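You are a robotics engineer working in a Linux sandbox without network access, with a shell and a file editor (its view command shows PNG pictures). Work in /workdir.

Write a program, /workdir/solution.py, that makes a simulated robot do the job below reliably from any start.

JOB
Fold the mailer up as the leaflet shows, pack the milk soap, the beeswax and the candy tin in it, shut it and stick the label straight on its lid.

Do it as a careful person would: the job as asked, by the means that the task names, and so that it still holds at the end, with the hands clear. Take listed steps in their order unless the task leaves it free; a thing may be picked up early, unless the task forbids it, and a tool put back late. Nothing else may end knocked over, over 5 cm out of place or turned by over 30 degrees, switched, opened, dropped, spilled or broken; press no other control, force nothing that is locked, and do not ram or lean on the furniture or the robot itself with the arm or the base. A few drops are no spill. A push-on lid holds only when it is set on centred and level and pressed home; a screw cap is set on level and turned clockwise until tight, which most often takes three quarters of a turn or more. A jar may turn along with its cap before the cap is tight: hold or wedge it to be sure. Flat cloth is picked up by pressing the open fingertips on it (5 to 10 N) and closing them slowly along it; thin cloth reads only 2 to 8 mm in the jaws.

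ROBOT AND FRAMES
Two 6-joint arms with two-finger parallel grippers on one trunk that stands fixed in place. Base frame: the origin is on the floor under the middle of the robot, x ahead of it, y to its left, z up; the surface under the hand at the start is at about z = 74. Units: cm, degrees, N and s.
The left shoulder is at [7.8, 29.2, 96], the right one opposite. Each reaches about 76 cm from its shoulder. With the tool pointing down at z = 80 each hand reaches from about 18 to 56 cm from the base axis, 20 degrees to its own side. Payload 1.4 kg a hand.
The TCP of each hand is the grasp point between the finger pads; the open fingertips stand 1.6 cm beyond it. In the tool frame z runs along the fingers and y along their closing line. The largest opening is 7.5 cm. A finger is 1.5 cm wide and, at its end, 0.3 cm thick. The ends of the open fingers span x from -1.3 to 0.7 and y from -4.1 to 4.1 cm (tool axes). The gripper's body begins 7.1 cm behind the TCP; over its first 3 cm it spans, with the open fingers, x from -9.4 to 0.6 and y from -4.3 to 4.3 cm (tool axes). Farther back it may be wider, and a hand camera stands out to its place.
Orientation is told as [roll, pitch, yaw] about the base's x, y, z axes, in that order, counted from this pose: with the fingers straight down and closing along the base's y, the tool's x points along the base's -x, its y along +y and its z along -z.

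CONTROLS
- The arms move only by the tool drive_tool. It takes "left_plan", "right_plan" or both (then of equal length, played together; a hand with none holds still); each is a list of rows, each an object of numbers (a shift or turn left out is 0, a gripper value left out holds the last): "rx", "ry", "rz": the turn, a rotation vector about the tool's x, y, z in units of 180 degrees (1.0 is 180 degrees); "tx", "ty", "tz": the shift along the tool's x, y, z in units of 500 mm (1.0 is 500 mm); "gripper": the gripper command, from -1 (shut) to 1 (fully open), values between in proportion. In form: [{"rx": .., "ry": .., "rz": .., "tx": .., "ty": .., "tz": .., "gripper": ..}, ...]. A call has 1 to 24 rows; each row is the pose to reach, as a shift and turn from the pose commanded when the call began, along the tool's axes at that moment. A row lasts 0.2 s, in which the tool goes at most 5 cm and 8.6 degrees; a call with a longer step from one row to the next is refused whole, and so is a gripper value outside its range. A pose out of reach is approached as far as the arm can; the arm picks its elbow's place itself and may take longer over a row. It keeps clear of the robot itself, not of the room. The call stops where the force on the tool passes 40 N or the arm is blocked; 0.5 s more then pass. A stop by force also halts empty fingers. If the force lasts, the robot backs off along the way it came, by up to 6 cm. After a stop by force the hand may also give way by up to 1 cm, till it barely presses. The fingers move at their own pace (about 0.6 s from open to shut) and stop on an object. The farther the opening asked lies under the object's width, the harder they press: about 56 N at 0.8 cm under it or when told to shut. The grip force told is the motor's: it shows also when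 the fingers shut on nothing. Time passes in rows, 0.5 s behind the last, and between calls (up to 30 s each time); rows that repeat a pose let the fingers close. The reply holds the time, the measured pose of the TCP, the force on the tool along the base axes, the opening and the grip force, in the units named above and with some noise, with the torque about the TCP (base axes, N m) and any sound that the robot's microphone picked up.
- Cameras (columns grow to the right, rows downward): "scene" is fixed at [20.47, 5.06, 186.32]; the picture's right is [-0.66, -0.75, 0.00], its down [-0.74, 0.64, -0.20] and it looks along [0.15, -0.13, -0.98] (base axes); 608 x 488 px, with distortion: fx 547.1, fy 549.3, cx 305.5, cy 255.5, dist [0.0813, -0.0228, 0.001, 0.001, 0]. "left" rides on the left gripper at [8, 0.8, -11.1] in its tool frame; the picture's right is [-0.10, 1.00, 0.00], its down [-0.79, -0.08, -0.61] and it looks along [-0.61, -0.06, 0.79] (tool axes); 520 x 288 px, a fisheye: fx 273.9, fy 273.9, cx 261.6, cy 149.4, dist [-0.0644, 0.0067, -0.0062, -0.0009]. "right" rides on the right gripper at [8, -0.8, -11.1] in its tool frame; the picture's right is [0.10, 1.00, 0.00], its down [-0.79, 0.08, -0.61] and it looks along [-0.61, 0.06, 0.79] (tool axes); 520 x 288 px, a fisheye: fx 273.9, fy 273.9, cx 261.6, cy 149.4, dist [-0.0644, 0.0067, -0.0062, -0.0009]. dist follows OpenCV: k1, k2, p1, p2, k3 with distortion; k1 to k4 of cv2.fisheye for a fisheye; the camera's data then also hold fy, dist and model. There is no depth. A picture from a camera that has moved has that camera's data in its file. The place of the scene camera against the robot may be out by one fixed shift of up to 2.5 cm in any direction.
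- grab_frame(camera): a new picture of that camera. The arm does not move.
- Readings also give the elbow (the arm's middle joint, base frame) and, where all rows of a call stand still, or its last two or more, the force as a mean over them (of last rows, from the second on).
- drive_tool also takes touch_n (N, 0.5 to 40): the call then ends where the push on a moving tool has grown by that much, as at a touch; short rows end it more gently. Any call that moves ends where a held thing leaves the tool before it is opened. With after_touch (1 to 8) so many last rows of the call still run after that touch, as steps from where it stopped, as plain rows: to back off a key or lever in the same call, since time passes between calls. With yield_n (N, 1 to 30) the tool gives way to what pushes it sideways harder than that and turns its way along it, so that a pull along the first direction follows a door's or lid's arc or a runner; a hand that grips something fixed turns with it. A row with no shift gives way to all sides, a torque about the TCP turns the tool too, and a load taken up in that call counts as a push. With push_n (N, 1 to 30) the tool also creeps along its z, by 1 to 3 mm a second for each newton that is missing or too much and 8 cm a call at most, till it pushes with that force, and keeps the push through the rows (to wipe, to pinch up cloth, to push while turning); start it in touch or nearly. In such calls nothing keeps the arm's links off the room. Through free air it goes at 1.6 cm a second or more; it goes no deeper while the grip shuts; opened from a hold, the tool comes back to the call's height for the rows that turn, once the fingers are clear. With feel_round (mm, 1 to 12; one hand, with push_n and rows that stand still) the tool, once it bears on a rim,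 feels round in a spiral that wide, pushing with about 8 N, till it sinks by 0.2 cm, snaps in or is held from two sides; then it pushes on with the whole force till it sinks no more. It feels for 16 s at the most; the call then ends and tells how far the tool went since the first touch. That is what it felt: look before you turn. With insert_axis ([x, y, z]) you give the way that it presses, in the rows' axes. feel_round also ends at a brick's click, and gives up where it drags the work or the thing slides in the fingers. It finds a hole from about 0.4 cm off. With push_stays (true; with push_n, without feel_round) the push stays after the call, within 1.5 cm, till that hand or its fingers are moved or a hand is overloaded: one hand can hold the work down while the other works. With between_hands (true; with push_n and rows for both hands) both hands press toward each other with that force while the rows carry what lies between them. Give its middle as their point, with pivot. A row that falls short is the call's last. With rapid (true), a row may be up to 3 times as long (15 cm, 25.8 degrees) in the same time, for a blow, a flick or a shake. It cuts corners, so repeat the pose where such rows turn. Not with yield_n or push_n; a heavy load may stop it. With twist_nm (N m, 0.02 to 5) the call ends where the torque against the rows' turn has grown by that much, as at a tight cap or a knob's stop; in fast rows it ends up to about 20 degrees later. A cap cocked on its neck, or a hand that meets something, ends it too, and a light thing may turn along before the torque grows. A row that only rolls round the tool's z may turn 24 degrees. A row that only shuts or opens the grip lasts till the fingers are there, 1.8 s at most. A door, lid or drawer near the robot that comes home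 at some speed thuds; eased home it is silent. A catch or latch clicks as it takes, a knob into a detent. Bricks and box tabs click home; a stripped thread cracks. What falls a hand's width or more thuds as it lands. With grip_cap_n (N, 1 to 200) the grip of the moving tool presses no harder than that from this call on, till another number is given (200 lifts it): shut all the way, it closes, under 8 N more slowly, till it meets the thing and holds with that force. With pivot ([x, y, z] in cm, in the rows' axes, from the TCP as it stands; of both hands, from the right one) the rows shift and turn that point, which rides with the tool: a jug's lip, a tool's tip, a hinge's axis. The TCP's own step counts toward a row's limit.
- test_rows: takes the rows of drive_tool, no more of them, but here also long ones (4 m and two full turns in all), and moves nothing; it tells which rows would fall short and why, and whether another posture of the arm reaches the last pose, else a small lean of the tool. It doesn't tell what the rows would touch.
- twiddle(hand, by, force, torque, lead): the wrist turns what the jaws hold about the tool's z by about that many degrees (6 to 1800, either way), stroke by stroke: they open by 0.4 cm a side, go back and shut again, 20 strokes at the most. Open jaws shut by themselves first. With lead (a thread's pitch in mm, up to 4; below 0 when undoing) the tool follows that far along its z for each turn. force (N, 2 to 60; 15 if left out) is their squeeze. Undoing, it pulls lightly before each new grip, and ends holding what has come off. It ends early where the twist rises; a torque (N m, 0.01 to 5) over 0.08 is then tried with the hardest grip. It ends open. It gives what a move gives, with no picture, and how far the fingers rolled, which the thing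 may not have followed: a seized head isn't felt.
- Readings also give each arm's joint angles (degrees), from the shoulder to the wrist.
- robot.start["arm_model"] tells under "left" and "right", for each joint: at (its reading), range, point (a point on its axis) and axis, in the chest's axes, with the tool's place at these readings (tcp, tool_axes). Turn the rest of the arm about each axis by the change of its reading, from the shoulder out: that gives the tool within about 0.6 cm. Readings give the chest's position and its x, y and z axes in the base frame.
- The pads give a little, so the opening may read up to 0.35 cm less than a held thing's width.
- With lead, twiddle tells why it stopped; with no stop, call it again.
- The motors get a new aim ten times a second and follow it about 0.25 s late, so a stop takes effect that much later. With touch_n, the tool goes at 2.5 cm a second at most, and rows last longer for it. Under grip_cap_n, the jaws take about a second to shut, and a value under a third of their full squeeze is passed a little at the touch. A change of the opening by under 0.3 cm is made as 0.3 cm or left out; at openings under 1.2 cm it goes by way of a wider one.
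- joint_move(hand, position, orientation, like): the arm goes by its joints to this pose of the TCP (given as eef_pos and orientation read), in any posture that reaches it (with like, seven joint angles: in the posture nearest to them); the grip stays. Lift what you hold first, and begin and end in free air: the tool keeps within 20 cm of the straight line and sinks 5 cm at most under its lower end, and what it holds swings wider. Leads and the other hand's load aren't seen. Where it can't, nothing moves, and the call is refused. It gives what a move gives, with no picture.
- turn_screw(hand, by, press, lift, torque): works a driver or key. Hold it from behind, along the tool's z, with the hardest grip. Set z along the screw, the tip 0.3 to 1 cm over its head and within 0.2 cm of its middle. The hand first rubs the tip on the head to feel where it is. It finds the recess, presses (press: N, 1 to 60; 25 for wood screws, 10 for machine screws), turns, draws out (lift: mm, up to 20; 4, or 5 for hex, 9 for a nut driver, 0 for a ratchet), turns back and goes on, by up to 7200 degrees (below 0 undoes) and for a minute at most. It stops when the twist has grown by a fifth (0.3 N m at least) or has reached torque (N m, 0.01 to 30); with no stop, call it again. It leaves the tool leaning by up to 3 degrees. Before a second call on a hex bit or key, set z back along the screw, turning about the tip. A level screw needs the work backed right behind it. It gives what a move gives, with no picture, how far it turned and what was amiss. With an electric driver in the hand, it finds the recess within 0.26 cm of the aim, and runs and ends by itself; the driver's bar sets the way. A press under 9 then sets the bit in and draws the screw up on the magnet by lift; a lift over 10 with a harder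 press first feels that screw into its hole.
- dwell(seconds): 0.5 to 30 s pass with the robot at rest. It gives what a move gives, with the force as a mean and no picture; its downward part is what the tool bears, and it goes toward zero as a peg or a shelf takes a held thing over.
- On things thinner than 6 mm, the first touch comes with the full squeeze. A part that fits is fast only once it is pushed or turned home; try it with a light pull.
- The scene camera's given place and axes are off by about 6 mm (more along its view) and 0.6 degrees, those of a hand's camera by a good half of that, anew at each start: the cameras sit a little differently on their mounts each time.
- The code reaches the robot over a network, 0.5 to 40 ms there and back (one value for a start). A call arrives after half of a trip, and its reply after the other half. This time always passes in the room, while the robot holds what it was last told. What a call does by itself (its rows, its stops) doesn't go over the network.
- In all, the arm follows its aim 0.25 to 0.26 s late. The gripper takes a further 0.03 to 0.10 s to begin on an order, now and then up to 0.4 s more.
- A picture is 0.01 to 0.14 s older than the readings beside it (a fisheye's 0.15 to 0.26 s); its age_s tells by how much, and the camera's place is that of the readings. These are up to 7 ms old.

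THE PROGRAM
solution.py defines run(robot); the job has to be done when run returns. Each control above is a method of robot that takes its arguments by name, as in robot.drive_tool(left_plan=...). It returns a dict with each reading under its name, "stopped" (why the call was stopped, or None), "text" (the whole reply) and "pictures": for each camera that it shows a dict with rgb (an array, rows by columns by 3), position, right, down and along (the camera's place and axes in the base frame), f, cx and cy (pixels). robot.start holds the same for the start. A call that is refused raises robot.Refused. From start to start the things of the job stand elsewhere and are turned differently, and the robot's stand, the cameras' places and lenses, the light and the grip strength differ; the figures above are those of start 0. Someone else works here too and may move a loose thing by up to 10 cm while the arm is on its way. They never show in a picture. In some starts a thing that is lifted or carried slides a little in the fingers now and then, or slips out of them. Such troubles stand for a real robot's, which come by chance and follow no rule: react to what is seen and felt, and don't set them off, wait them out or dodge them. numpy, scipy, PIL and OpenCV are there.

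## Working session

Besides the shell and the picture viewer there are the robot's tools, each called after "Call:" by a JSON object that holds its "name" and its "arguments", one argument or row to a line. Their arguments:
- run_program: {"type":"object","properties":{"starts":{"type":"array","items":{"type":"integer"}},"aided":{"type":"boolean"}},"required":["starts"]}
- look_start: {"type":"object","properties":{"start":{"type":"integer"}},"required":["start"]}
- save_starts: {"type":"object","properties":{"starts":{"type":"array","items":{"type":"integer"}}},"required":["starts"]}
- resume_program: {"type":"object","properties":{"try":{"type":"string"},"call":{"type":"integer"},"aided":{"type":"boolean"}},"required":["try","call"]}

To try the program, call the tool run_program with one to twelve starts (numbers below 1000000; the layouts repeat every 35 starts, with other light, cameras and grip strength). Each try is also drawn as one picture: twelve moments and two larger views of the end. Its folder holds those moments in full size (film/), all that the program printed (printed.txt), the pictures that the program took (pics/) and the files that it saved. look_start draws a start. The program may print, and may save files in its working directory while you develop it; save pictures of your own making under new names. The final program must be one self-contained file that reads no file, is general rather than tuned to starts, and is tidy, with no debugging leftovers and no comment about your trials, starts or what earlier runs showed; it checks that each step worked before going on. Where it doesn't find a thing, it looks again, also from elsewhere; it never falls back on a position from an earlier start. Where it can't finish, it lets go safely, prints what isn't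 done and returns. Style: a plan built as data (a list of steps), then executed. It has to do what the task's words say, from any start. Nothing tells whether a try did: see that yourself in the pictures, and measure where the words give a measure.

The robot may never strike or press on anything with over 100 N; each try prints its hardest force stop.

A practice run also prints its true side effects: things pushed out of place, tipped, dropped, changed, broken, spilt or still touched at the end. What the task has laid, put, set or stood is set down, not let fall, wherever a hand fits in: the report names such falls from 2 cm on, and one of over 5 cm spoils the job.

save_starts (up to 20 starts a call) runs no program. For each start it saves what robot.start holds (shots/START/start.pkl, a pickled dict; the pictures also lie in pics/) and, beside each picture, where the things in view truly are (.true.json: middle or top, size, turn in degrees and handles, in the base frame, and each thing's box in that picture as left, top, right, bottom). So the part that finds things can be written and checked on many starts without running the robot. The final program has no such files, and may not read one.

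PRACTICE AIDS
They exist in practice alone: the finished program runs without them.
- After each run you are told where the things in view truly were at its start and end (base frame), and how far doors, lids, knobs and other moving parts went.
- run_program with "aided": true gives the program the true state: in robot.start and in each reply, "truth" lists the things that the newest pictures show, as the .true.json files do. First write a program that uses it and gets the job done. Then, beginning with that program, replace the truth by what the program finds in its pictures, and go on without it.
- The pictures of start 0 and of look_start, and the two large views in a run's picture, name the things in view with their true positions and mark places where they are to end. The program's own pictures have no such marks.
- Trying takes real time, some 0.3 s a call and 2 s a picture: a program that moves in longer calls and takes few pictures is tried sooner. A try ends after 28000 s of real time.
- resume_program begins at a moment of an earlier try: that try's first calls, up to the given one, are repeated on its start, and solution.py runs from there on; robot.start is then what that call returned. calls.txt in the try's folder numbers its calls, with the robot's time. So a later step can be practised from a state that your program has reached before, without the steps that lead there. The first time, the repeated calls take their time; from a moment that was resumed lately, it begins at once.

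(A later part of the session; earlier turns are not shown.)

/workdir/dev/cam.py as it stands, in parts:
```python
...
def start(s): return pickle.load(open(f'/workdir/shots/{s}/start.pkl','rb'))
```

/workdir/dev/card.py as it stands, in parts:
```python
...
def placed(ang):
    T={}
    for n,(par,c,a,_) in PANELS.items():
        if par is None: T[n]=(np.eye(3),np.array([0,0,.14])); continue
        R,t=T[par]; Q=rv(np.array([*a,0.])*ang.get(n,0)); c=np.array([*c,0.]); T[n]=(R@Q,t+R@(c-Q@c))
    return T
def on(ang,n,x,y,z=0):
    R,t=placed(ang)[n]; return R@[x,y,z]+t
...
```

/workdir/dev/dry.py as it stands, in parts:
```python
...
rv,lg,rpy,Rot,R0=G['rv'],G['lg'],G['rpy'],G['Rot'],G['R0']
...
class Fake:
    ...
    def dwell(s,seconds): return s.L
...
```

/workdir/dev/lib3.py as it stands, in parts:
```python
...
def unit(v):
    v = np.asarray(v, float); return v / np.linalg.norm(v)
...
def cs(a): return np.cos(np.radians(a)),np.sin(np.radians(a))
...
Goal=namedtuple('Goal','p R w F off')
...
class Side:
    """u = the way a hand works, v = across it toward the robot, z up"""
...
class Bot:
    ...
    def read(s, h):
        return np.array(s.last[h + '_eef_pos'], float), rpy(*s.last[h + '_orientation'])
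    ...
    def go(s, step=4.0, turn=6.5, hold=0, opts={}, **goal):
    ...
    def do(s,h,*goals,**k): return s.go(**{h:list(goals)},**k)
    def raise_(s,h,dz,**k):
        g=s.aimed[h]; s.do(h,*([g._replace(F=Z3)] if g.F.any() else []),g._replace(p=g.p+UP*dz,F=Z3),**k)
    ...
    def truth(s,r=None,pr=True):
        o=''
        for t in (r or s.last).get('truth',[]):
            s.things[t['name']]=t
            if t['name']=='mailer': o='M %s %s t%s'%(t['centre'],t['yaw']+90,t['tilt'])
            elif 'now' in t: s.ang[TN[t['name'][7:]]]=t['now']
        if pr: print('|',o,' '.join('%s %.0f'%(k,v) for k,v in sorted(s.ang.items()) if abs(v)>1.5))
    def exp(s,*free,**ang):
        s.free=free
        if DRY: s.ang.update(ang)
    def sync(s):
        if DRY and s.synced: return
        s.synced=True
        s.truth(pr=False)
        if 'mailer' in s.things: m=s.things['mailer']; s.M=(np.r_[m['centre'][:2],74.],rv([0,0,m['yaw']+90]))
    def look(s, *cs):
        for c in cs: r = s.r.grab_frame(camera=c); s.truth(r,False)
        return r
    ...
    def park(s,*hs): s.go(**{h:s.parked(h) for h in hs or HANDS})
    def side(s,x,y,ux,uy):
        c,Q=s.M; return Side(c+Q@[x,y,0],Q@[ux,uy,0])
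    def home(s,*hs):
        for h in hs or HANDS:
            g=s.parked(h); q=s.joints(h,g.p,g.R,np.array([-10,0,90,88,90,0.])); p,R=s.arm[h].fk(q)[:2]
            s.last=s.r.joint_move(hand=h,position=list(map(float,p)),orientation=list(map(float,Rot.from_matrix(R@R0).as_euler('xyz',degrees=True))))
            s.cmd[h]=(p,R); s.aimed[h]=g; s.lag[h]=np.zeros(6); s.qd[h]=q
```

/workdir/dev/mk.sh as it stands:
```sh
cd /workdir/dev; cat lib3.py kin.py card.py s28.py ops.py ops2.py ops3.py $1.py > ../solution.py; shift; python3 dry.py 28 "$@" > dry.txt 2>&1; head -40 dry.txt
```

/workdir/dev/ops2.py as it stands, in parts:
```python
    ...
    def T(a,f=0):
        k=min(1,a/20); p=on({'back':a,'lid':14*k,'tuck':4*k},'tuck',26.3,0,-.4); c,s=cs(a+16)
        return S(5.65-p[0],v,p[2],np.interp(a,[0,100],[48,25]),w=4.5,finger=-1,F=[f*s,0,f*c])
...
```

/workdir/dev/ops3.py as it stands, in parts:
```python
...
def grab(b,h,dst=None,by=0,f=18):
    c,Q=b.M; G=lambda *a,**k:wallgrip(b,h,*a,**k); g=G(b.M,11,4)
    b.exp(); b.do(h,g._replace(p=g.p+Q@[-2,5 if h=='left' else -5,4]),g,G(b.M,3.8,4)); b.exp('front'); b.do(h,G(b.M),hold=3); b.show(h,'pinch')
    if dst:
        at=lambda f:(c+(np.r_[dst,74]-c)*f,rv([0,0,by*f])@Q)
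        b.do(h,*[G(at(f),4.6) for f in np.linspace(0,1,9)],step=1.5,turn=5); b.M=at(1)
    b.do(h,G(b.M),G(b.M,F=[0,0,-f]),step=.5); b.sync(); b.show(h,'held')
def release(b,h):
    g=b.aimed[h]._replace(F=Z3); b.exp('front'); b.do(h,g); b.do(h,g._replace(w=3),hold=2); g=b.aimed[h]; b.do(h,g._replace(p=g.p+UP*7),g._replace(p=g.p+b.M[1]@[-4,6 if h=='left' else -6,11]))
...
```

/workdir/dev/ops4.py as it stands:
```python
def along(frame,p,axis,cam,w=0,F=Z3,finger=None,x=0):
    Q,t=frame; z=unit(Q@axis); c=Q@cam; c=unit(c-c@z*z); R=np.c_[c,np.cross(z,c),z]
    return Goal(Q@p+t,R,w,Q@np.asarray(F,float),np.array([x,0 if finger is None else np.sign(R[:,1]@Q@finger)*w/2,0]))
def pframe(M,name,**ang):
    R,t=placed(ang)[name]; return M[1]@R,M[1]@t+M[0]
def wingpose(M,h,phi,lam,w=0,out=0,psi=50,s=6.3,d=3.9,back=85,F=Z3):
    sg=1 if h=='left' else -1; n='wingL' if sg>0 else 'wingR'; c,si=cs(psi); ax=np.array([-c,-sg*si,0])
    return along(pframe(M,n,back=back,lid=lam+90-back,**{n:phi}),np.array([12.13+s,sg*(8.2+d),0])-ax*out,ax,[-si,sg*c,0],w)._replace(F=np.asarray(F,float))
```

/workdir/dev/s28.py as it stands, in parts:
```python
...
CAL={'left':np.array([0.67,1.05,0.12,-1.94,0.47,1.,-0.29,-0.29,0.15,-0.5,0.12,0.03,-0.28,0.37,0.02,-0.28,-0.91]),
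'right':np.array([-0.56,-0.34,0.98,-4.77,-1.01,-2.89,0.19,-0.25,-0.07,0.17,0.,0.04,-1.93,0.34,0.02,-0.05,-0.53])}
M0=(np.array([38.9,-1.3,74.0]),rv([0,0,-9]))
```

View /workdir/dev/v.jpg

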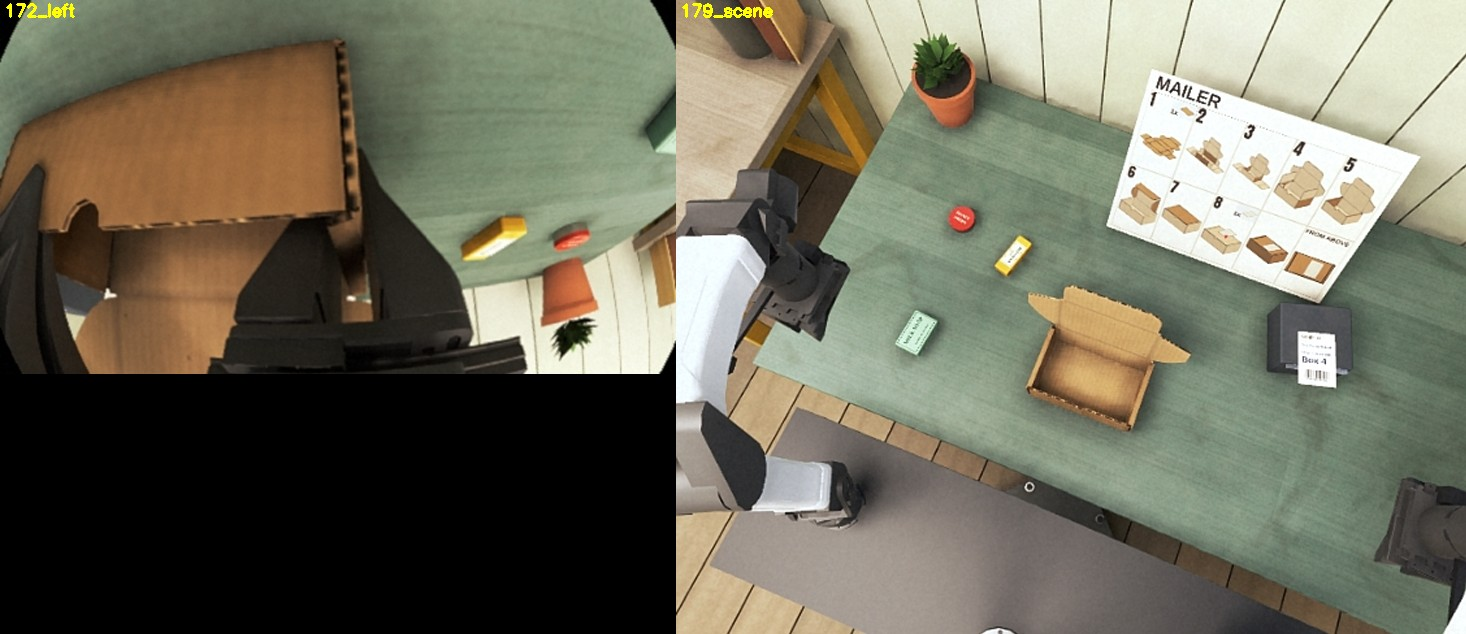

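View /workdir/dev/leaf.png

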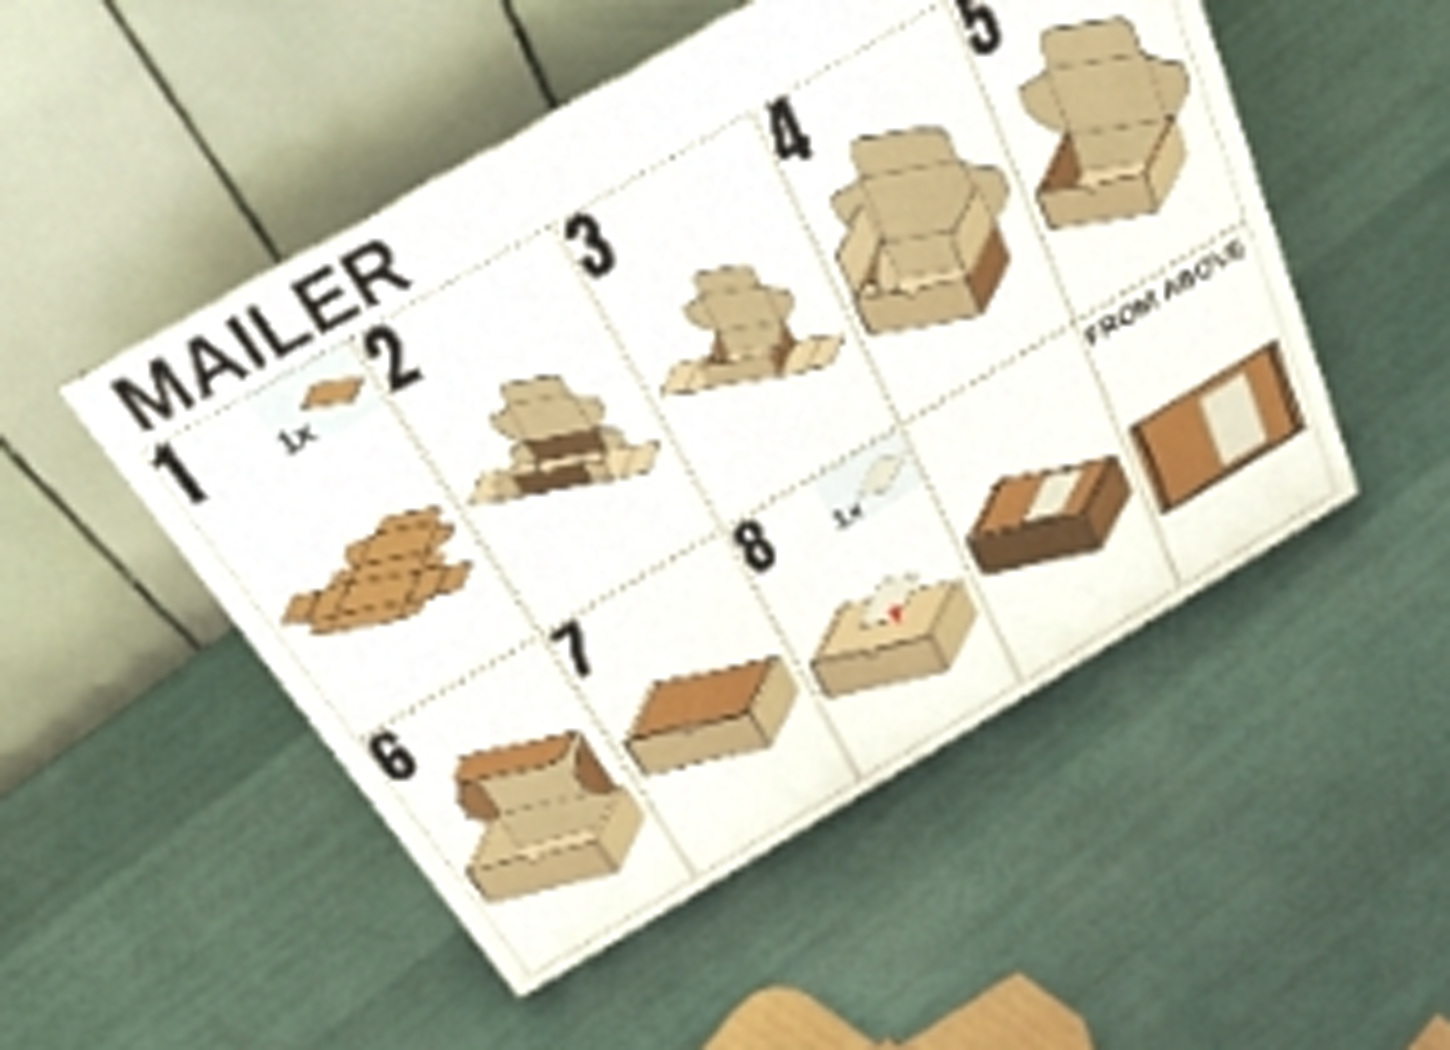

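```bash
cd /workdir; python3 - <<'E'
import pickle
L=pickle.load(open('runs/006_start28/log.pkl','rb'))
print(type(L),len(L))
x=L[0] if isinstance(L,list) else L
def show(x,d=0):
    if isinstance(x,dict): print(' '*d,list(x.keys()))
    elif isinstance(x,(list,tuple)):
        for y in x[:6]: show(y,d+1)
    else: print(' '*d,str(x)[:100])
show(x)
s=pickle.load(open('shots/28/start.pkl','rb')); print(s.keys()); print(s['text'])
E
strings runs/006_start28/log.pkl | grep -i 'click\|thud\|sound' | head
```

```text
<class 'tuple'> 3
  ['name', 'centre', 'size', 'yaw', 'tilt', 'foot_top_z']
  ['left', 'right']
    scene
    ['stopped', 'text', 'time', 'left_eef_pos', 'left_orientation', 'left_contact_force', 'left_torque', 'left_grip_width', 'left_gripper_force', 'left_joint angles', 'left_elbow', 'right_eef_pos', 'right_orientation', 'right_contact_force', 'right_torque', 'right_grip_width', 'right_gripper_force', 'right_joint angles', 'right_elbow', "left joints allow a turn about the tool's z of", "right joints allow a turn about the tool's z of", 'chest position', 'chest axes']
    ['position', 'right', 'down', 'along', 'f', 'cx', 'cy', 'fy', 'dist', 'model', 'age_s', 'rgb']
    left
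    ['stopped', 'text', 'time', 'left_eef_pos', 'left_orientation', 'left_contact_force', 'left_torque', 'left_grip_width', 'left_gripper_force', 'left_joint angles', 'left_elbow', 'right_eef_pos', 'right_orientation', 'right_contact_force', 'right_torque', 'right_grip_width', 'right_gripper_force', 'right_joint angles', 'right_elbow', "left joints allow a turn about the tool's z of", "right joints allow a turn about the tool's z of", 'chest position', 'chest axes']
    ['position', 'right', 'down', 'along', 'f', 'cx', 'cy', 'fy', 'dist', 'model', 'age_s', 'rgb']
    left
    ['stopped', 'text', 'time', 'left_eef_pos', 'left_orientation', 'left_contact_force', 'left_torque', 'left_grip_width', 'left_gripper_force', 'left_joint angles', 'left_elbow', 'right_eef_pos', 'right_orientation', 'right_contact_force', 'right_torque', 'right_grip_width', 'right_gripper_force', 'right_joint angles', 'right_elbow', "left joints allow a turn about the tool's z of", 'chest position', 'chest axes']
    ['position', 'right', 'down', 'along', 'f', 'cx', 'cy', 'fy', 'dist', 'model', 'age_s', 'rgb']
    left
    ['stopped', 'text', 'time', 'left_eef_pos', 'left_orientation', 'left_contact_force', 'left_torque', 'left_grip_width', 'left_gripper_force', 'left_joint angles', 'left_elbow', 'right_eef_pos', 'right_orientation', 'right_contact_force', 'right_torque', 'right_grip_width', 'right_gripper_force', 'right_joint angles', 'right_elbow', "left joints allow a turn about the tool's z of", 'chest position', 'chest axes']
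    ['position', 'right', 'down', 'along', 'f', 'cx', 'cy', 'fy', 'dist', 'model', 'age_s', 'rgb']
    left
    ['stopped', 'text', 'time', 'left_eef_pos', 'left_orientation', 'left_contact_force', 'left_torque', 'left_grip_width', 'left_gripper_force', 'left_joint angles', 'left_elbow', 'right_eef_pos', 'right_orientation', 'right_contact_force', 'right_torque', 'right_grip_width', 'right_gripper_force', 'right_joint angles', 'right_elbow', "left joints allow a turn about the tool's z of", 'chest position', 'chest axes']
    ['position', 'right', 'down', 'along', 'f', 'cx', 'cy', 'fy', 'dist', 'model', 'age_s', 'rgb']
    left
    ['stopped', 'text', 'time', 'left_eef_pos', 'left_orientation', 'left_contact_force', 'left_torque', 'left_grip_width', 'left_gripper_force', 'left_joint angles', 'left_elbow', 'right_eef_pos', 'right_orientation', 'right_contact_force', 'right_torque', 'right_grip_width', 'right_gripper_force', 'right_joint angles', 'right_elbow', "left joints allow a turn about the tool's z of", 'chest position', 'chest axes']
    ['position', 'right', 'down', 'along', 'f', 'cx', 'cy', 'fy', 'dist', 'model', 'age_s', 'rgb']
dict_keys(['stopped', 'text', 'time', 'left_eef_pos', 'left_orientation', 'left_contact_force', 'left_torque', 'left_grip_width', 'left_gripper_force', 'left_joint angles', 'left_elbow', 'right_eef_pos', 'right_orientation', 'right_contact_force', 'right_torque', 'right_grip_width', 'right_gripper_force', 'right_joint angles', 'right_elbow', 'chest position', 'chest axes', 'pictures', 'arm_model'])
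time: 0.0
left_eef_pos: [29.23, 56.04, 95.65]
left_orientation: [0.8, -0.2, 0.3]
left_contact_force: [-0.8, -0.5, -0.6]
left_torque: [-0.03, 0.0, -0.01]
left_grip_width: 7.5
left_gripper_force: 0.0
left_joint angles: [-43.1, 23.4, 0.0, 81.6, 74.3, 90.5, -42.9]
left_elbow: [15.09, 38.49, 120.19]
right_eef_pos: [28.36, -43.17, 95.52]
right_orientation: [-0.7, -0.1, -0.4]
right_contact_force: [-0.1, -0.4, -0.3]
right_torque: [0.02, -0.04, 0.0]
right_grip_width: 7.5
right_gripper_force: 0.1
right_joint angles: [-25.9, 5.6, 0.0, 104.3, 69.7, 90.6, -25.6]
right_elbow: [10.1, -32.02, 122.29]
chest position: [-0.0, -0.0, 96.0]
chest axes: [[1.0, 0.0, 0.0], [0.0, 1.0, 0.0], [0.0, 0.0, 1.0]]bash: strings: command not found
```

```bash
cd /workdir/dev; sed -i 's/ops3.py \$1.py/ops3.py ops4.py $1.py/' mk.sh
cat >> ops4.py <<'E'
def tops(b,h,fs=(6,14,24)):
    sg=1 if h=='left' else -1; S=b.side(0,9.33*sg,0,-sg); n='L' if sg>0 else 'R'; G=lambda z,f=0:S(.35,.5,z,0,8,spin=90,F=[0,0,-f])
    b.exp(); b.do(h,S(-4,4,14,0,8,spin=90),G(8)); b.exp('top'+n,'in'+n,'out'+n,'fe'+n,'be'+n); b.do(h,G(6.9),step=.4)
    for f in fs: b.do(h,G(6.9,f),hold=2); b.show(h,'top %d'%f)
    print(b.last['text'],list(b.last)); b.do(h,G(6.9),G(9),S(-4,4,14,0,8,spin=90)); b.truth()
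ITEMS={'milk soap':(7.2,4.6,2.),'beeswax':(7.8,3.,1.7),'candy tin':(4.9,4.9,1.8)}
def pack(b,name,y,y2=None,h='left',lean=30):
    t=b.things.get(name) or dict(centre={'m':[35.7,35],'b':[56.2,25],'c':[59.3,37]}[name[0]],yaw=-5); L,W,H=ITEMS[name]; c=np.r_[t['centre'][:2],74]; home=unit(np.array([6,30,74])-c)
    a=home if L==W else np.array([*cs(t['yaw']),0]); a=a*np.sign(a@home); S=Side(c,np.cross(a,UP),a); P=b.side(.35,0,0,1)
    b.exp(); b.do(h,S(0,.3,9,0,lean,w=W+2.4),S(0,.3,2.8,0,lean,w=W+2.4)); b.do(h,S(0,.3,.75,0,lean,w=W+2.4),step=.8)
    b.do(h,S(0,.3,.75,0,lean),hold=5,opts=dict(grip_cap_n=15)); b.show(h,'grip'); print(b.last[h+'_gripper_force'])
    G=lambda y,z,w=0,v=.3:P(y,v,z,0,lean,w=w)
    b.do(h,S(0,.3,9.6,0,lean),G(16,9.6,v=2),G(y,9.6,v=1.5),G(y,8)); b.do(h,G(y,3),step=1.5); b.do(h,G(y,1.),step=.6,hold=2); b.show(h,'down')
    b.do(h,G(y,1.,W+.7),hold=3); b.do(h,G(y,3.3,W+.7),step=1.2)
    if y2:
        k=np.sign(y); b.do(h,G(y,3.4),G(y-k*(W/2+1.5),3.4,v=0),hold=1); b.do(h,G(y-k*(W/2+1.5),1.1,v=0),G(y2-k*(W/2+.35),1.1,v=0),G(y2-k*(W/2+1),1.1,v=0),step=.7)
    g=b.aimed[h]; b.do(h,g._replace(p=g.p+b.M[1]@[-1,0,9]),G(16,11,g.w,v=3)); b.look('scene'); b.sync(); b.truth()
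    if name in b.things: t=b.things[name]; print(name,b.M[1].T@(t['centre']-b.M[0]),t['yaw'],t['tilt'])
def wings(b,lam=42,psi=35,back=85):
    W=lambda *a,**k:{h:wingpose(b.M,h,*a,psi=psi,back=back,**k) for h in HANDS}
    def both(*P,**k): b.go(**{h:[p[h] for p in P] for h in HANDS},**k)
    b.exp(); both(W(0,-5,3.5,7),W(0,-5,3.5,2.5)); b.exp('wingL','wingR','lid','tuck'); both(W(0,-5,3.5),step=1.2); both(W(0,-5),hold=3,opts=dict(grip_cap_n=200)); b.show('left','wing'); b.show('right')
    for P in ([(15,-5),(30,-4),(45,-2)],[(60,1),(75,5),(88,10),(97,16)],[(97,24),(96,30)],[(94,36),(92,lam)]):
        both(*[W(*p) for p in P],turn=5,hold=1); b.show('left','%d %d'%P[-1]); b.show('right')
    b.exp('wingL','wingR',wingL=90,wingR=90,lid=lam+90-back); return W
def tuckpose(b,lam,tau,r,f=0,off=0,w=7.5,lean=0,back=85,v=0):
    p=on(dict(back=back,lid=lam+90-back,tuck=tau),'tuck',23.12+r,0,-.14-off); c,s=cs(lam+tau+15)
    S=b.side(0,0,0,1); g=S(v,-p[0],p[2],10,lean,spin=90,w=w,F=[0,f*c,-f*s]); return g._replace(off=np.array([0,np.sign(g.R[:,1]@S.B[:,1])*w/2,0]))
def shut(b,lam=42):
    W=wings(b,lam); T=lambda *a,**k:tuckpose(b,*a,**k)
    b.do('right',W(92,lam,1.4)['right'],hold=2); b.do('right',W(92,lam,1.4,4.5)['right'],step=1.5); g=b.aimed['right']; b.show('right','out')
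    b.do('right',g._replace(p=g.p+b.M[1]@[0,-8,0]),T(lam,0,5,off=4,v=-12,w=3),T(lam,0,5,off=3,v=-3.5,w=3)); b.exp('wingL','tuck'); b.do('right',T(lam,0,5,off=1.2,v=-3.5,w=3),step=1); b.truth()
    b.do('left',W(92,lam,1.4)['left'],hold=4); b.show('left','open'); b.do('left',W(92,lam,1.4,4.5)['left'],step=1.5); g=b.aimed['left']; b.show('left','out')
    S=b.side(5.65,0,0,-1); B=lambda u,v,z,f=0:S(u,v,z,48,-12,spin=90,F=[0,f,0])
    b.do('left',g._replace(p=g.p+b.M[1]@[0,10,0]),B(-16,-3,9),B(0,-3,5.5)); b.exp('back','tuck'); b.do('left',B(0,-1.1,5.5),step=.7); b.show('left','backstop'); b.look('scene')
    b.do('right',T(lam,0,5.2,off=1.2),step=1.5)
    for P in ([(48,8,5.3,3),(50,20,5.2,4),(50,35,5.1,5)],[(50,50,4.9,7),(50,65,4.7,8)],[(49,80,4.5,10),(48,95,4.3,12)],[(48,110,4.1,13),(48,122,4,14)]):
        b.exp('back','tuck','lid',tuck=P[-1][1],lid=P[-1][0]+5)
        b.go(right=[T(*p,lean=np.interp(p[1],[60,122],[0,15])) for p in P],left=[B(0,-.9,5.5,p[3]*max(0,-cs(p[0]+p[1]+15)[0])) for p in P],step=.7,hold=1); b.show('right','%d %d'%P[-1][:2]); b.show('left')
    for la,ta in ((54,122),(60,120),(66,116)):
        b.exp('back','tuck','lid','front',tuck=ta,lid=la+5); b.do('right',T(la,ta,4,13,w=5,lean=la+ta/2-90),step=.6,hold=1); b.show('right','%d %d'%(la,ta))
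    b.look('right'); b.go(right=T(66,108,4,0,w=6.5,lean=30),left=B(0,-2.5,5.5),hold=2); b.truth(); b.raise_('right',6); b.do('left',B(-16,-3,9)); b.truth()
    S=b.side(0,0,0,1); G=lambda z,f=0:S(0,3.8,z,5,0,w=5,F=[0,0,-f])
    b.do('right',G(14),G(11.5)); b.exp('back','tuck','lid','front','wingL','wingR',tuck=90,lid=95); b.do('right',G(9,5),step=.7); b.truth(); b.do('right',G(6.8,10),step=.5,hold=2); b.show('right','press'); b.do('right',G(6.8,20),hold=10); b.show('right','press'); print(b.last['text'])
    b.do('right',G(6.8),G(12)); b.truth()
E
cat > e26.py <<'E'
def run(robot):
    b=Bot(robot,CAL,M0); b.home(); b.look('scene'); b.sync(); b.truth(); b.exp(front=90,back=85,**{k+n:90 for k in ('fe','be','out','top','in') for n in 'LR'})
    tops(b,'right'); b.park('right'); tops(b,'left',(24,))
    grab(b,'left',(44,2),-1); release(b,'left'); b.sync()
    pack(b,'milk soap',-3.2,-4.8); pack(b,'candy tin',3.1,4.7); pack(b,'beeswax',-.1)
    shut(b); b.park(); b.look('scene'); b.truth(); b.last=robot.dwell(seconds=5); b.truth()
E
MD=38.9,2.8,1 sh mk.sh e26; tail -1 dry.txt
```

```text
14 grab:279 l.j5>tuck -1.0
50 shut:343/wings:335/both:334/joints:44 UNREACHABLE left 1.0 [  6.61  52.78  40.42  86.06  54.86 -81.92]
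50 shut:343/wings:335/both:334 margin 0.0
54 shut:343/wings:337/both:334 gap 0.5; j5-j5
55 shut:343/wings:337/both:334 gap 0.8; j5-j5
57 shut:344 r.back>tuck 0.3
59 shut:345/joints:44 UNREACHABLE right 5.8 [ 33.69  55.87  24.06  83.23  81.36 -55.87]
59 shut:345 margin 0.0
60 shut:345 margin 0.0
63 shut:348/joints:44 UNREACHABLE left 1.9 [  5.94  74.29  27.68  86.06  42.06 -94.41]
63 shut:348 margin 0.0
65 shut:348 l.fin>lid -0.2
66 shut:349 gap -1.5; j4-back
67 shut:352/joints:44 UNREACHABLE right 1.3 [ 40.15  66.71  10.96  83.23  82.01 -49.37]
67 shut:352 gap -1.4; margin 0.0; bodyS-slant
68 shut:352 gap -1.5; bodyS-bar
69 shut:352 gap -1.6; bodyS-slant
70 shut:352 gap -2.5; j4-bodyS
71 shut:354 gap -2.9; j4-back
72 shut:354 gap -1.4; bar-fin
73 shut:354 gap -1.3; bar-slant
74 shut:355 gap -0.7; slant-slant
76 shut:355/joints:44 UNREACHABLE left 5.9 [  2.36  76.97  19.76  86.06  42.91 -99.3 ]
76 shut:355 margin 0.0
77 shut:357 margin 0.0
dry ok, unreachable rows 26 time 162.4 calls 82
dry ok, unreachable rows 26 time 162.4 calls 82
```

```bash
cd /workdir/dev; python3 - <<'E'
s=open('ops4.py').read()
i=s.index('def tuckpose')
s=s[:i]+'''def tuckpose(b,lam,tau,r,f=0,off=0,w=None,lean=10,back=85,v=0,tilt=28,gap=0):
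    A=dict(back=back,lid=lam+90-back,tuck=tau); p=on(A,'tuck',23.12+r,0,-.14-off); R,t=placed(A)['lid']; n=-R[:,2]; c,s=cs(lean)
    if w is None: w=float(np.clip((n@(R@[20,0,-.14]+t-p)+gap)/max(n@[c,0,s],1e-3),0,7.5)) if tau>52 else 6
    S=b.side(0,0,0,1); c,s=cs(lam+tau+15); R=rv([0,-lean,0])@rv([tilt,0,0])@np.array([[0,-1,0],[-1,0,0],[0,0,-1.]]); Q=b.M[1]
    return Goal(b.M[0]+Q@(p+[0,v,0]),Q@R,w,Q@[-f*c,0,-f*s],np.array([0,w/2,0]))
def shut(b,lam=42):
    W=wings(b,lam); T=lambda *a,**k:tuckpose(b,*a,**k)
    b.do('right',W(92,lam,1.4)['right'],hold=2); b.do('right',W(92,lam,1.4,4.5)['right'],step=1.5); g=b.aimed['right']; b.show('right','out')
    b.do('right',g._replace(p=g.p+b.M[1]@[0,-8,0]),T(lam,0,5,off=2,v=-12,w=2,tilt=45),T(lam,0,5,off=2,v=-3.5,w=2,tilt=45)); b.exp('wingL','tuck'); b.do('right',T(lam,0,5,off=1.,v=-3.5,w=2,tilt=45),step=1); b.truth()
    b.do('left',W(92,lam,1.4)['left'],hold=4); b.show('left','open'); b.do('left',W(92,lam,1.4,4.5)['left'],step=1.5); g=b.aimed['left']; b.show('left','out')
    b.do('left',g._replace(p=g.p+b.M[1]@[0,12,0])); b.park('left'); b.look('scene'); b.sync(); b.truth()
    b.do('right',T(lam,0,5.2,off=1.,tilt=40),step=1.5)
    for P in ([(48,8,5.3,3),(50,20,5.2,4)],[(50,35,5.1,5)],[(50,50,4.9,6)],[(50,65,4.6,5)],[(49,80,4.3,3)],[(48,95,4.1,2)],[(48,110,4,2)],[(50,124,4,2)]):
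        b.exp('back','tuck','lid',tuck=P[-1][1],lid=P[-1][0]+5)
        b.do('right',*[T(*p,lean=np.interp(p[1],[80,124],[10,20]),tilt=np.interp(p[1],[0,60],[38,25])) for p in P],step=.7,hold=1); b.show('right','%d %d'%P[-1][:2])
    for la,ta in ((56,124),(62,122),(68,118)):
        b.exp('back','tuck','lid','front',tuck=ta,lid=la+5); b.do('right',T(la,ta,4,3,lean=la+ta/2-92,tilt=25),step=.6,hold=1); b.show('right','%d %d'%(la,ta))
    b.look('right'); g=b.aimed['right']; b.do('right',g._replace(w=7,F=Z3,off=np.array([0,g.w/2,0])),hold=3); b.truth(); b.raise_('right',6); b.truth()
    S=b.side(0,0,0,1); G=lambda z,f=0:S(0,3.8,z,10,10,w=5,F=[0,0,-f])
    b.do('right',G(14),G(11.5)); b.exp('back','tuck','lid','front','wingL','wingR',tuck=90,lid=95); b.do('right',G(9,5),step=.7); b.truth(); b.do('right',G(6.8,10),step=.5,hold=2); b.show('right','press'); b.do('right',G(6.8,20),hold=10); b.show('right','press'); print(b.last['text'])
    b.do('right',G(6.8),G(12)); b.truth()
'''
s=s.replace("both(W(0,-5,3.5,7),W(0,-5,3.5,2.5))","both(W(0,-5,3.5,5.5),W(0,-5,3.5,2.5))")
open('ops4.py','w').write(s)
E
sed -i "s/grab(b,'left',(44,2),-1)/b.exp(back=80); grab(b,'left',(44,2),-1); b.exp(back=85)/" e26.py
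MD=38.9,2.8,1 sh mk.sh e26 50 55 60 70 75
```

```text
50 shut:345/wings:335/both:334/joints:44 UNREACHABLE right 3.4 [ 11.07  61.16  26.2   83.23  54.64 -76.4 ]
50 shut:345/wings:335/both:334 margin 0.0
54 shut:345/wings:337/both:334 gap 0.5; j5-j5
55 shut:345/wings:337/both:334 gap 0.8; j5-j5
57 shut:346 r.back>tuck 0.3
63 shut:349 margin 0.0
64 shut:349/park:113 margin 0.9
dry ok, unreachable rows 3 time 157.4 calls 84
```

View /workdir/dev/v.jpg

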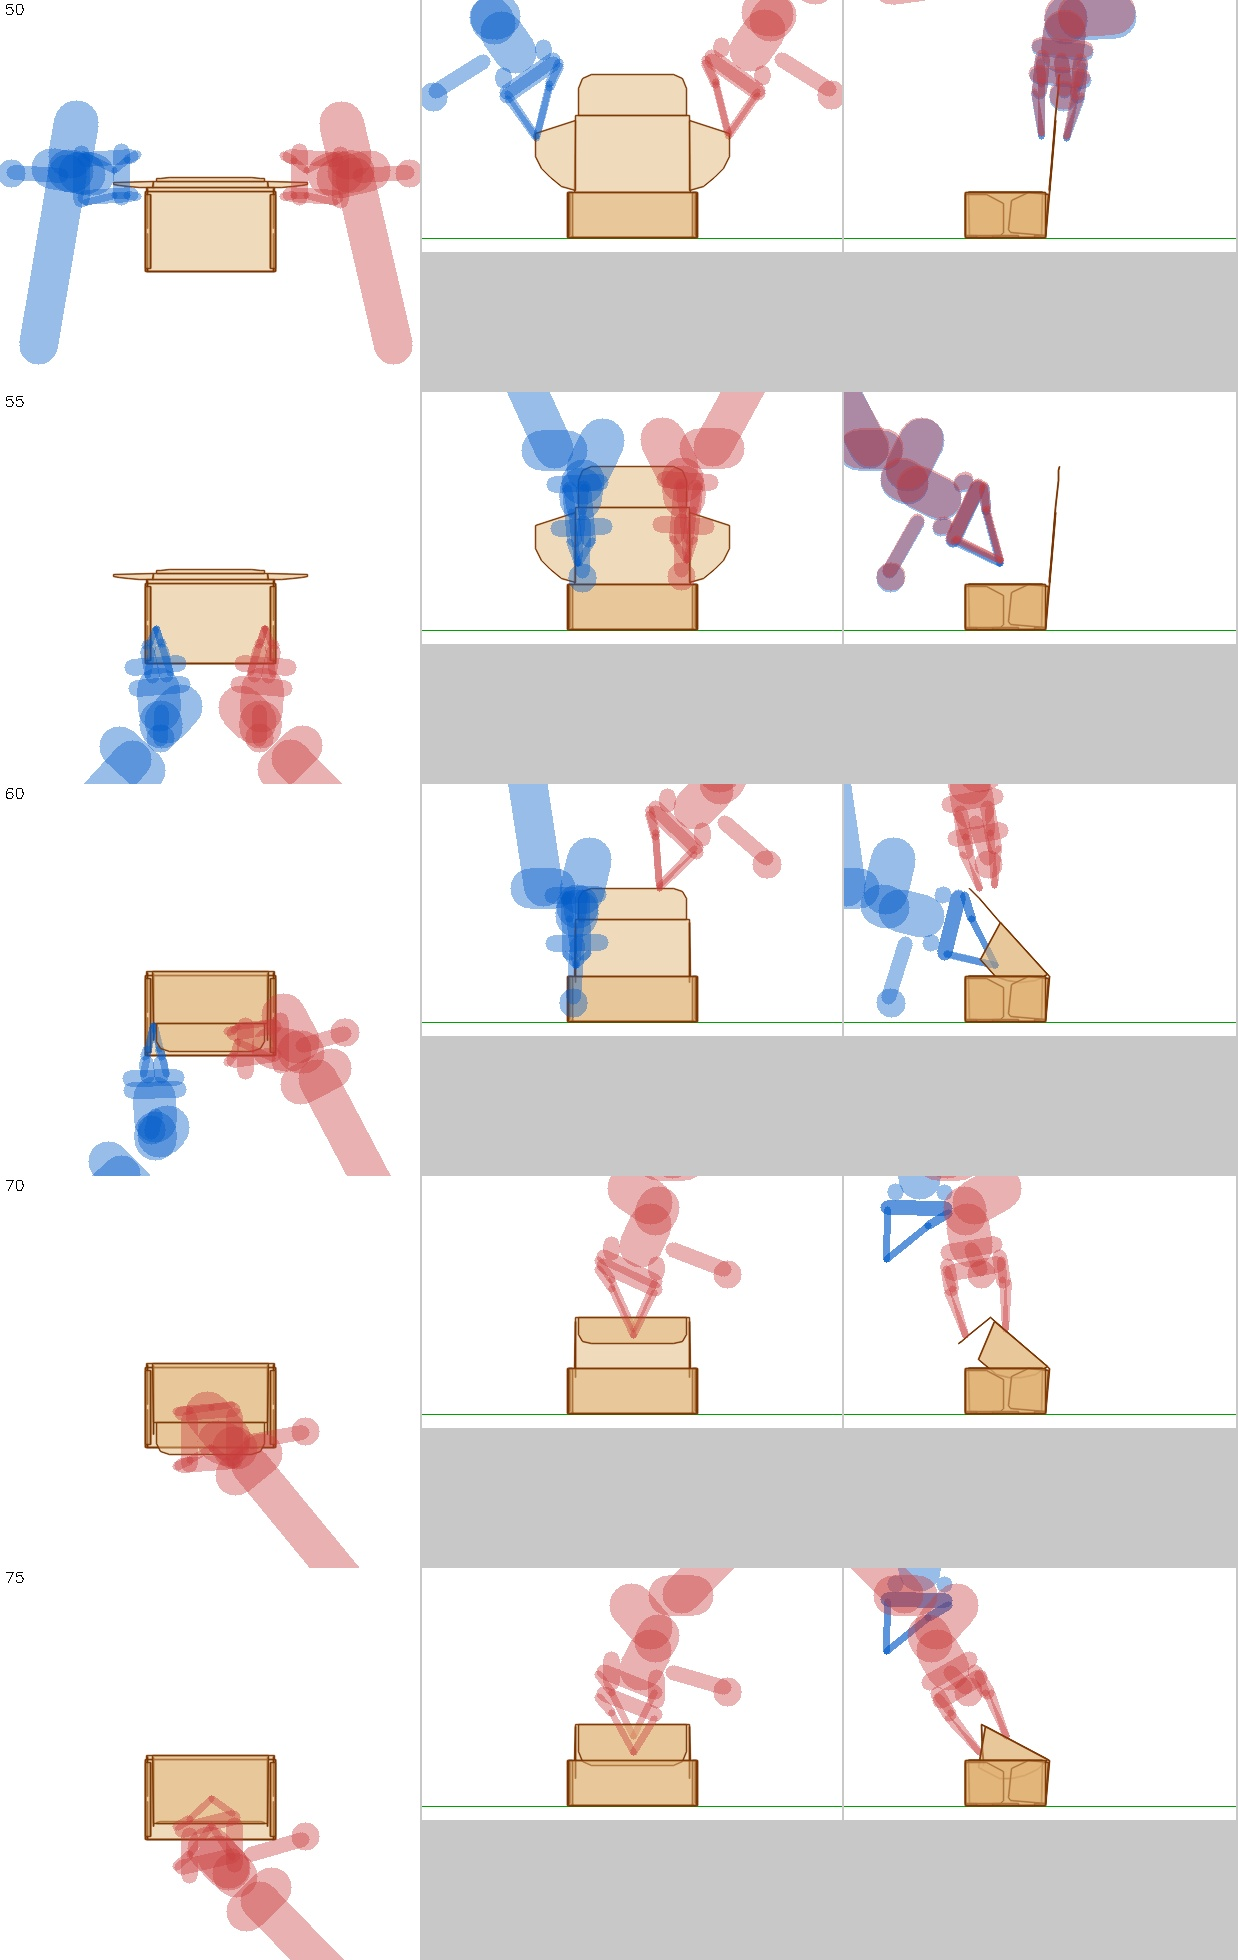

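```bash
cd /workdir/dev; python3 - <<'E'
s=open('ops4.py').read()
s=s.replace("both(W(0,-5,3.5,5.5),W(0,-5,3.5,2.5))","both(W(0,-2,3.5,d=14),W(0,-5,3.5,d=9))")
s=s.replace("b.do('left',g._replace(p=g.p+b.M[1]@[0,12,0])); b.park('left')","b.do('left',g._replace(p=g.p+b.M[1]@[3,10,2])); b.park('left')")
s=s.replace("def wings(b,lam=42,psi=35","def wings(b,lam=42,psi=37")
open('ops4.py','w').write(s)
E
MD=38.9,2.8,1 sh mk.sh e26
```

```text
54 shut:345/wings:337/both:334 gap 0.4; j5-j5
55 shut:345/wings:337/both:334 gap 0.6; j5-j5
56 shut:345/wings:337/both:334 table 0.2
61 shut:348 table 0.2
dry ok, unreachable rows 0 time 157.6 calls 84
```

```bash
cd /workdir/dev; sed -i 's/def wings(b,lam=42,psi=37/def wings(b,lam=42,psi=35/' ops4.py; MD=38.9,2.8,1 sh mk.sh e26
```

```text
54 shut:345/wings:337/both:334 gap 0.5; j5-j5
55 shut:345/wings:337/both:334 gap 0.8; j5-j5
57 shut:346 r.back>tuck 0.3
dry ok, unreachable rows 0 time 157.6 calls 84
```

Call:
{"name": "resume_program", "arguments": {
  "try": "038_start28",
  "call": 143,
  "aided": true
}}

```text
start 28: the program ran to its end; ended at 392 s after 36 calls; force stops 0; side effects: order drops is still touched; picture: runs/039_start28/film.png
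truly, at the start (base frame, cm): mailer middle [38.9, -1.3, 74.1], turned -99.0 degrees; milk soap middle [42.3, 24.6, 75.0], turned -20.0 degrees; mailer inside top [39.3, -1.3, 74.3], turned -99.0 degrees; beeswax middle [56.7, 21.8, 74.8], turned -180.0 degrees; candy tin middle [59.3, 37.0, 74.9], turned -98.0 degrees; label middle [55.8, -31.3, 81.5], turned -74.0 degrees; mailer right inner wall middle [35.9, -20.8, 74.1], turned to 0.0 degrees (shut 90.0, open 0.0); mailer right wall top middle [36.5, -17.3, 74.1], turned to 0.0 degrees (shut 90.0, open 0.0); mailer right outer wall middle [37.0, -13.7, 74.1], turned to -0.0 degrees (shut 90.0, open 0.0); label feeder middle [59.4, -30.2, 77.7], turned -74.0 degrees; mailer right front ear middle [28.5, -11.3, 74.1], turned to -0.0 degrees (shut 90.0, open 0.0); mailer right back ear middle [45.8, -14.0, 74.1], turned to 0.0 degrees (shut 90.0, open 0.0)
truly, at the end (base frame, cm): mailer middle [50.5, -13.0, 74.1], turned -67.0 degrees; milk soap middle [35.1, 35.0, 75.0], turned -7.0 degrees; mailer inside top [50.8, -12.8, 74.3], turned -67.0 degrees; beeswax middle [56.2, 25.0, 74.8], turned 166.0 degrees; candy tin middle [59.2, 37.3, 74.9], turned -99.0 degrees; label middle [55.8, -31.3, 81.5], turned -74.0 degrees; potted basil middle [81.0, 49.0, 82.2], turned -90.0 degrees; mailer right front ear middle [51.1, -22.5, 77.2], turned to 89.5 degrees (shut 90.0, open 0.0); mailer right wall top middle [54.0, -21.3, 80.7], turned to 88.9 degrees (shut 90.0, open 0.0); mailer front wall middle [45.3, -15.1, 77.4], turned to 90.3 degrees (shut 90.0, open 0.0); mailer right outer wall middle [54.1, -21.6, 77.4], turned to 89.6 degrees (shut 90.0, open 0.0); mailer right inner wall middle [53.8, -20.9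, 77.5], turned to 90.5 degrees (shut 90.0, open 0.0); label feeder middle [59.4, -30.2, 77.7], turned -74.0 degrees; mailer left lid wing middle [51.7, -1.0, 86.2], turned to -1.3 degrees (shut 90.0, open 0.0); mailer right lid wing middle [59.8, -20.6, 86.2], turned to 1.0 degrees (shut 90.0, open 0.0); mailer left back ear middle [49.9, -3.4, 77.3], turned to 89.5 degrees (shut 90.0, open 0.0)
truly, parts that move: mailer right inner wall turns from 90 (shut) to 0 (open) degrees: 0 at the start, 0 to 104.5 on the way, 90.5 at the end; mailer right wall top turns from 90 (shut) to 0 (open) degrees: 0 at the start, 0 to 89.1 on the way, 88.9 at the end; mailer right outer wall turns from 90 (shut) to 0 (open) degrees: -0 at the start, -0 to 90.5 on the way, 89.6 at the end; mailer right front ear turns from 90 (shut) to 0 (open) degrees: -0 at the start, -10.5 to 167.4 on the way, 89.5 at the end; mailer right back ear turns from 90 (shut) to 0 (open) degrees: 0 at the start, -11 to 147.7 on the way, 89.5 at the end; mailer left inner wall turns from 90 (shut) to 0 (open) degrees: 0 at the start, 0 to 107.1 on the way, 90.7 at the end; mailer left front ear turns from 90 (shut) to 0 (open) degrees: -10.5 at the start, -10.5 to 170.5 on the way, 89.6 at the end; mailer left wall top turns from 90 (shut) to 0 (open) degrees: 0.1 at the start, 0 to 90.7 on the way, 88.7 at the end
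t_eef_pos: [27.58, -41.61, 97.71]
right_orientation: [0.6, 5.2, -2.7]
right_contact_force: [-1.3, 0.8, -1.3]
right_mean force: [-1.39, 0.83, -0.77]
right_torque: [0.0, 0.01, -0.01]
right_grip_width: 0.0
right_gripper_force: 44.5
right_joint angles: [-23.8, 7.5, 0.0, 98.4, 79.2, 91.3, -21.0]
right_elbow: [10.99, -32.2, 122.2]
left joints allow a turn about the tool's z of: [60.0, -180.0]
chest position: [-0.03, -0.01, 96.0]
chest axes: [[1.0, 0.0, 0.0003], [0.0, 1.0, 0.0001], [-0.0003, -0.0001, 1.0]]
heard: click, click ['stopped', 'text', 'time', 'left_eef_pos', 'left_orientation', 'left_contact_force', 'left_mean force', 'left_torque', 'left_grip_width', 'left_gripper_force', 'left_joint angles', 'left_elbow', 'right_eef_pos', 'right_orientation', 'right_contact_force', 'right_mean force', 'right_torque', 'right_grip_width', 'right_gripper_force', 'right_joint angles', 'right_elbow', "left joints allow a turn about the tool's z of", 'chest position', 'chest axes', 'heard', 'truth', 'pictures']
| M [38.9, 2.8, 74.1] 1.0 t0 back 89 beL 90 beR 90 feL 90 feR 90 front 91 inL 90 inR 90 outL 90 outR 90 topL 90 topR 89
pinch l at [-5.9  4.1  3.5] err [-0.2  0.1 -0.3] F [0. 0. 2.] w 0.22 | M [38.6, 2.9, 74.2] 2.0 t0 back 89 beL 90 beR 90 feL 90 feR 90 front 90 inL 90 inR 90 outL 90 outR 90 topL 90 topR 89
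held l at [-5.5  4.4  3.5] err [-0.2  0.5 -0.3] F [ 0.  0. 20.] w 0.25 | M [43.7, 2.2, 74.2] 1.0 t0 back 90 beL 90 beR 90 feL 90 feR 90 front 90 inL 90 inR 90 outL 90 outR 90 topL 90 topR 89
grip l at [-8.  33.   0.6] err [-0.3  0.  -0.2] F [-1. -1.  1.] w 4.59 | M [43.7, 2.2, 74.1] 1.0 t0 back 90 beL 90 beR 90 feL 90 feR 90 front 90 inL 90 inR 90 outL 90 outR 90 topL 90 topR 89
13.7
  >> ['stopped in row 5 (left hand): the held thing left the tool; the commanded pose is now the measured one']
down l at [ 0.  -3.2  1.3] err [-0.   0.   0.3] F [-1.  0.  0.] w 0.0 | M [49.4, -10.5, 74.1] 18.0 t0 back 90 beL 90 beR 90 feL 90 feR 90 front 90 inL 91 inR 90 outL 90 outR 90 topL 89 topR 89
| M [50.5, -13.0, 74.1] 23.0 t0 back 90 beL 90 beR 90 feL 90 feR 90 front 90 inL 91 inR 90 outL 90 outR 90 topL 89 topR 89
milk soap [ 4.58 50.2   1.  ] -7.0 0
grip l at [27.1 42.8  0.5] err [-0.3  0.2 -0.3] F [-1.  0.  1.] w 4.65 | M [50.5, -13.0, 74.1] 23.0 t0 back 90 beL 90 beR 90 feL 90 feR 90 front 90 inL 91 inR 90 outL 90 outR 90 topL 89 topR 89
14.4
UNREACHABLE left 0.5 [ 47.81  79.87   7.1   82.33 117.67  67.94]
UNREACHABLE left 3.4 [ 48.74  80.59   7.1   80.8  117.78  68.56]
```

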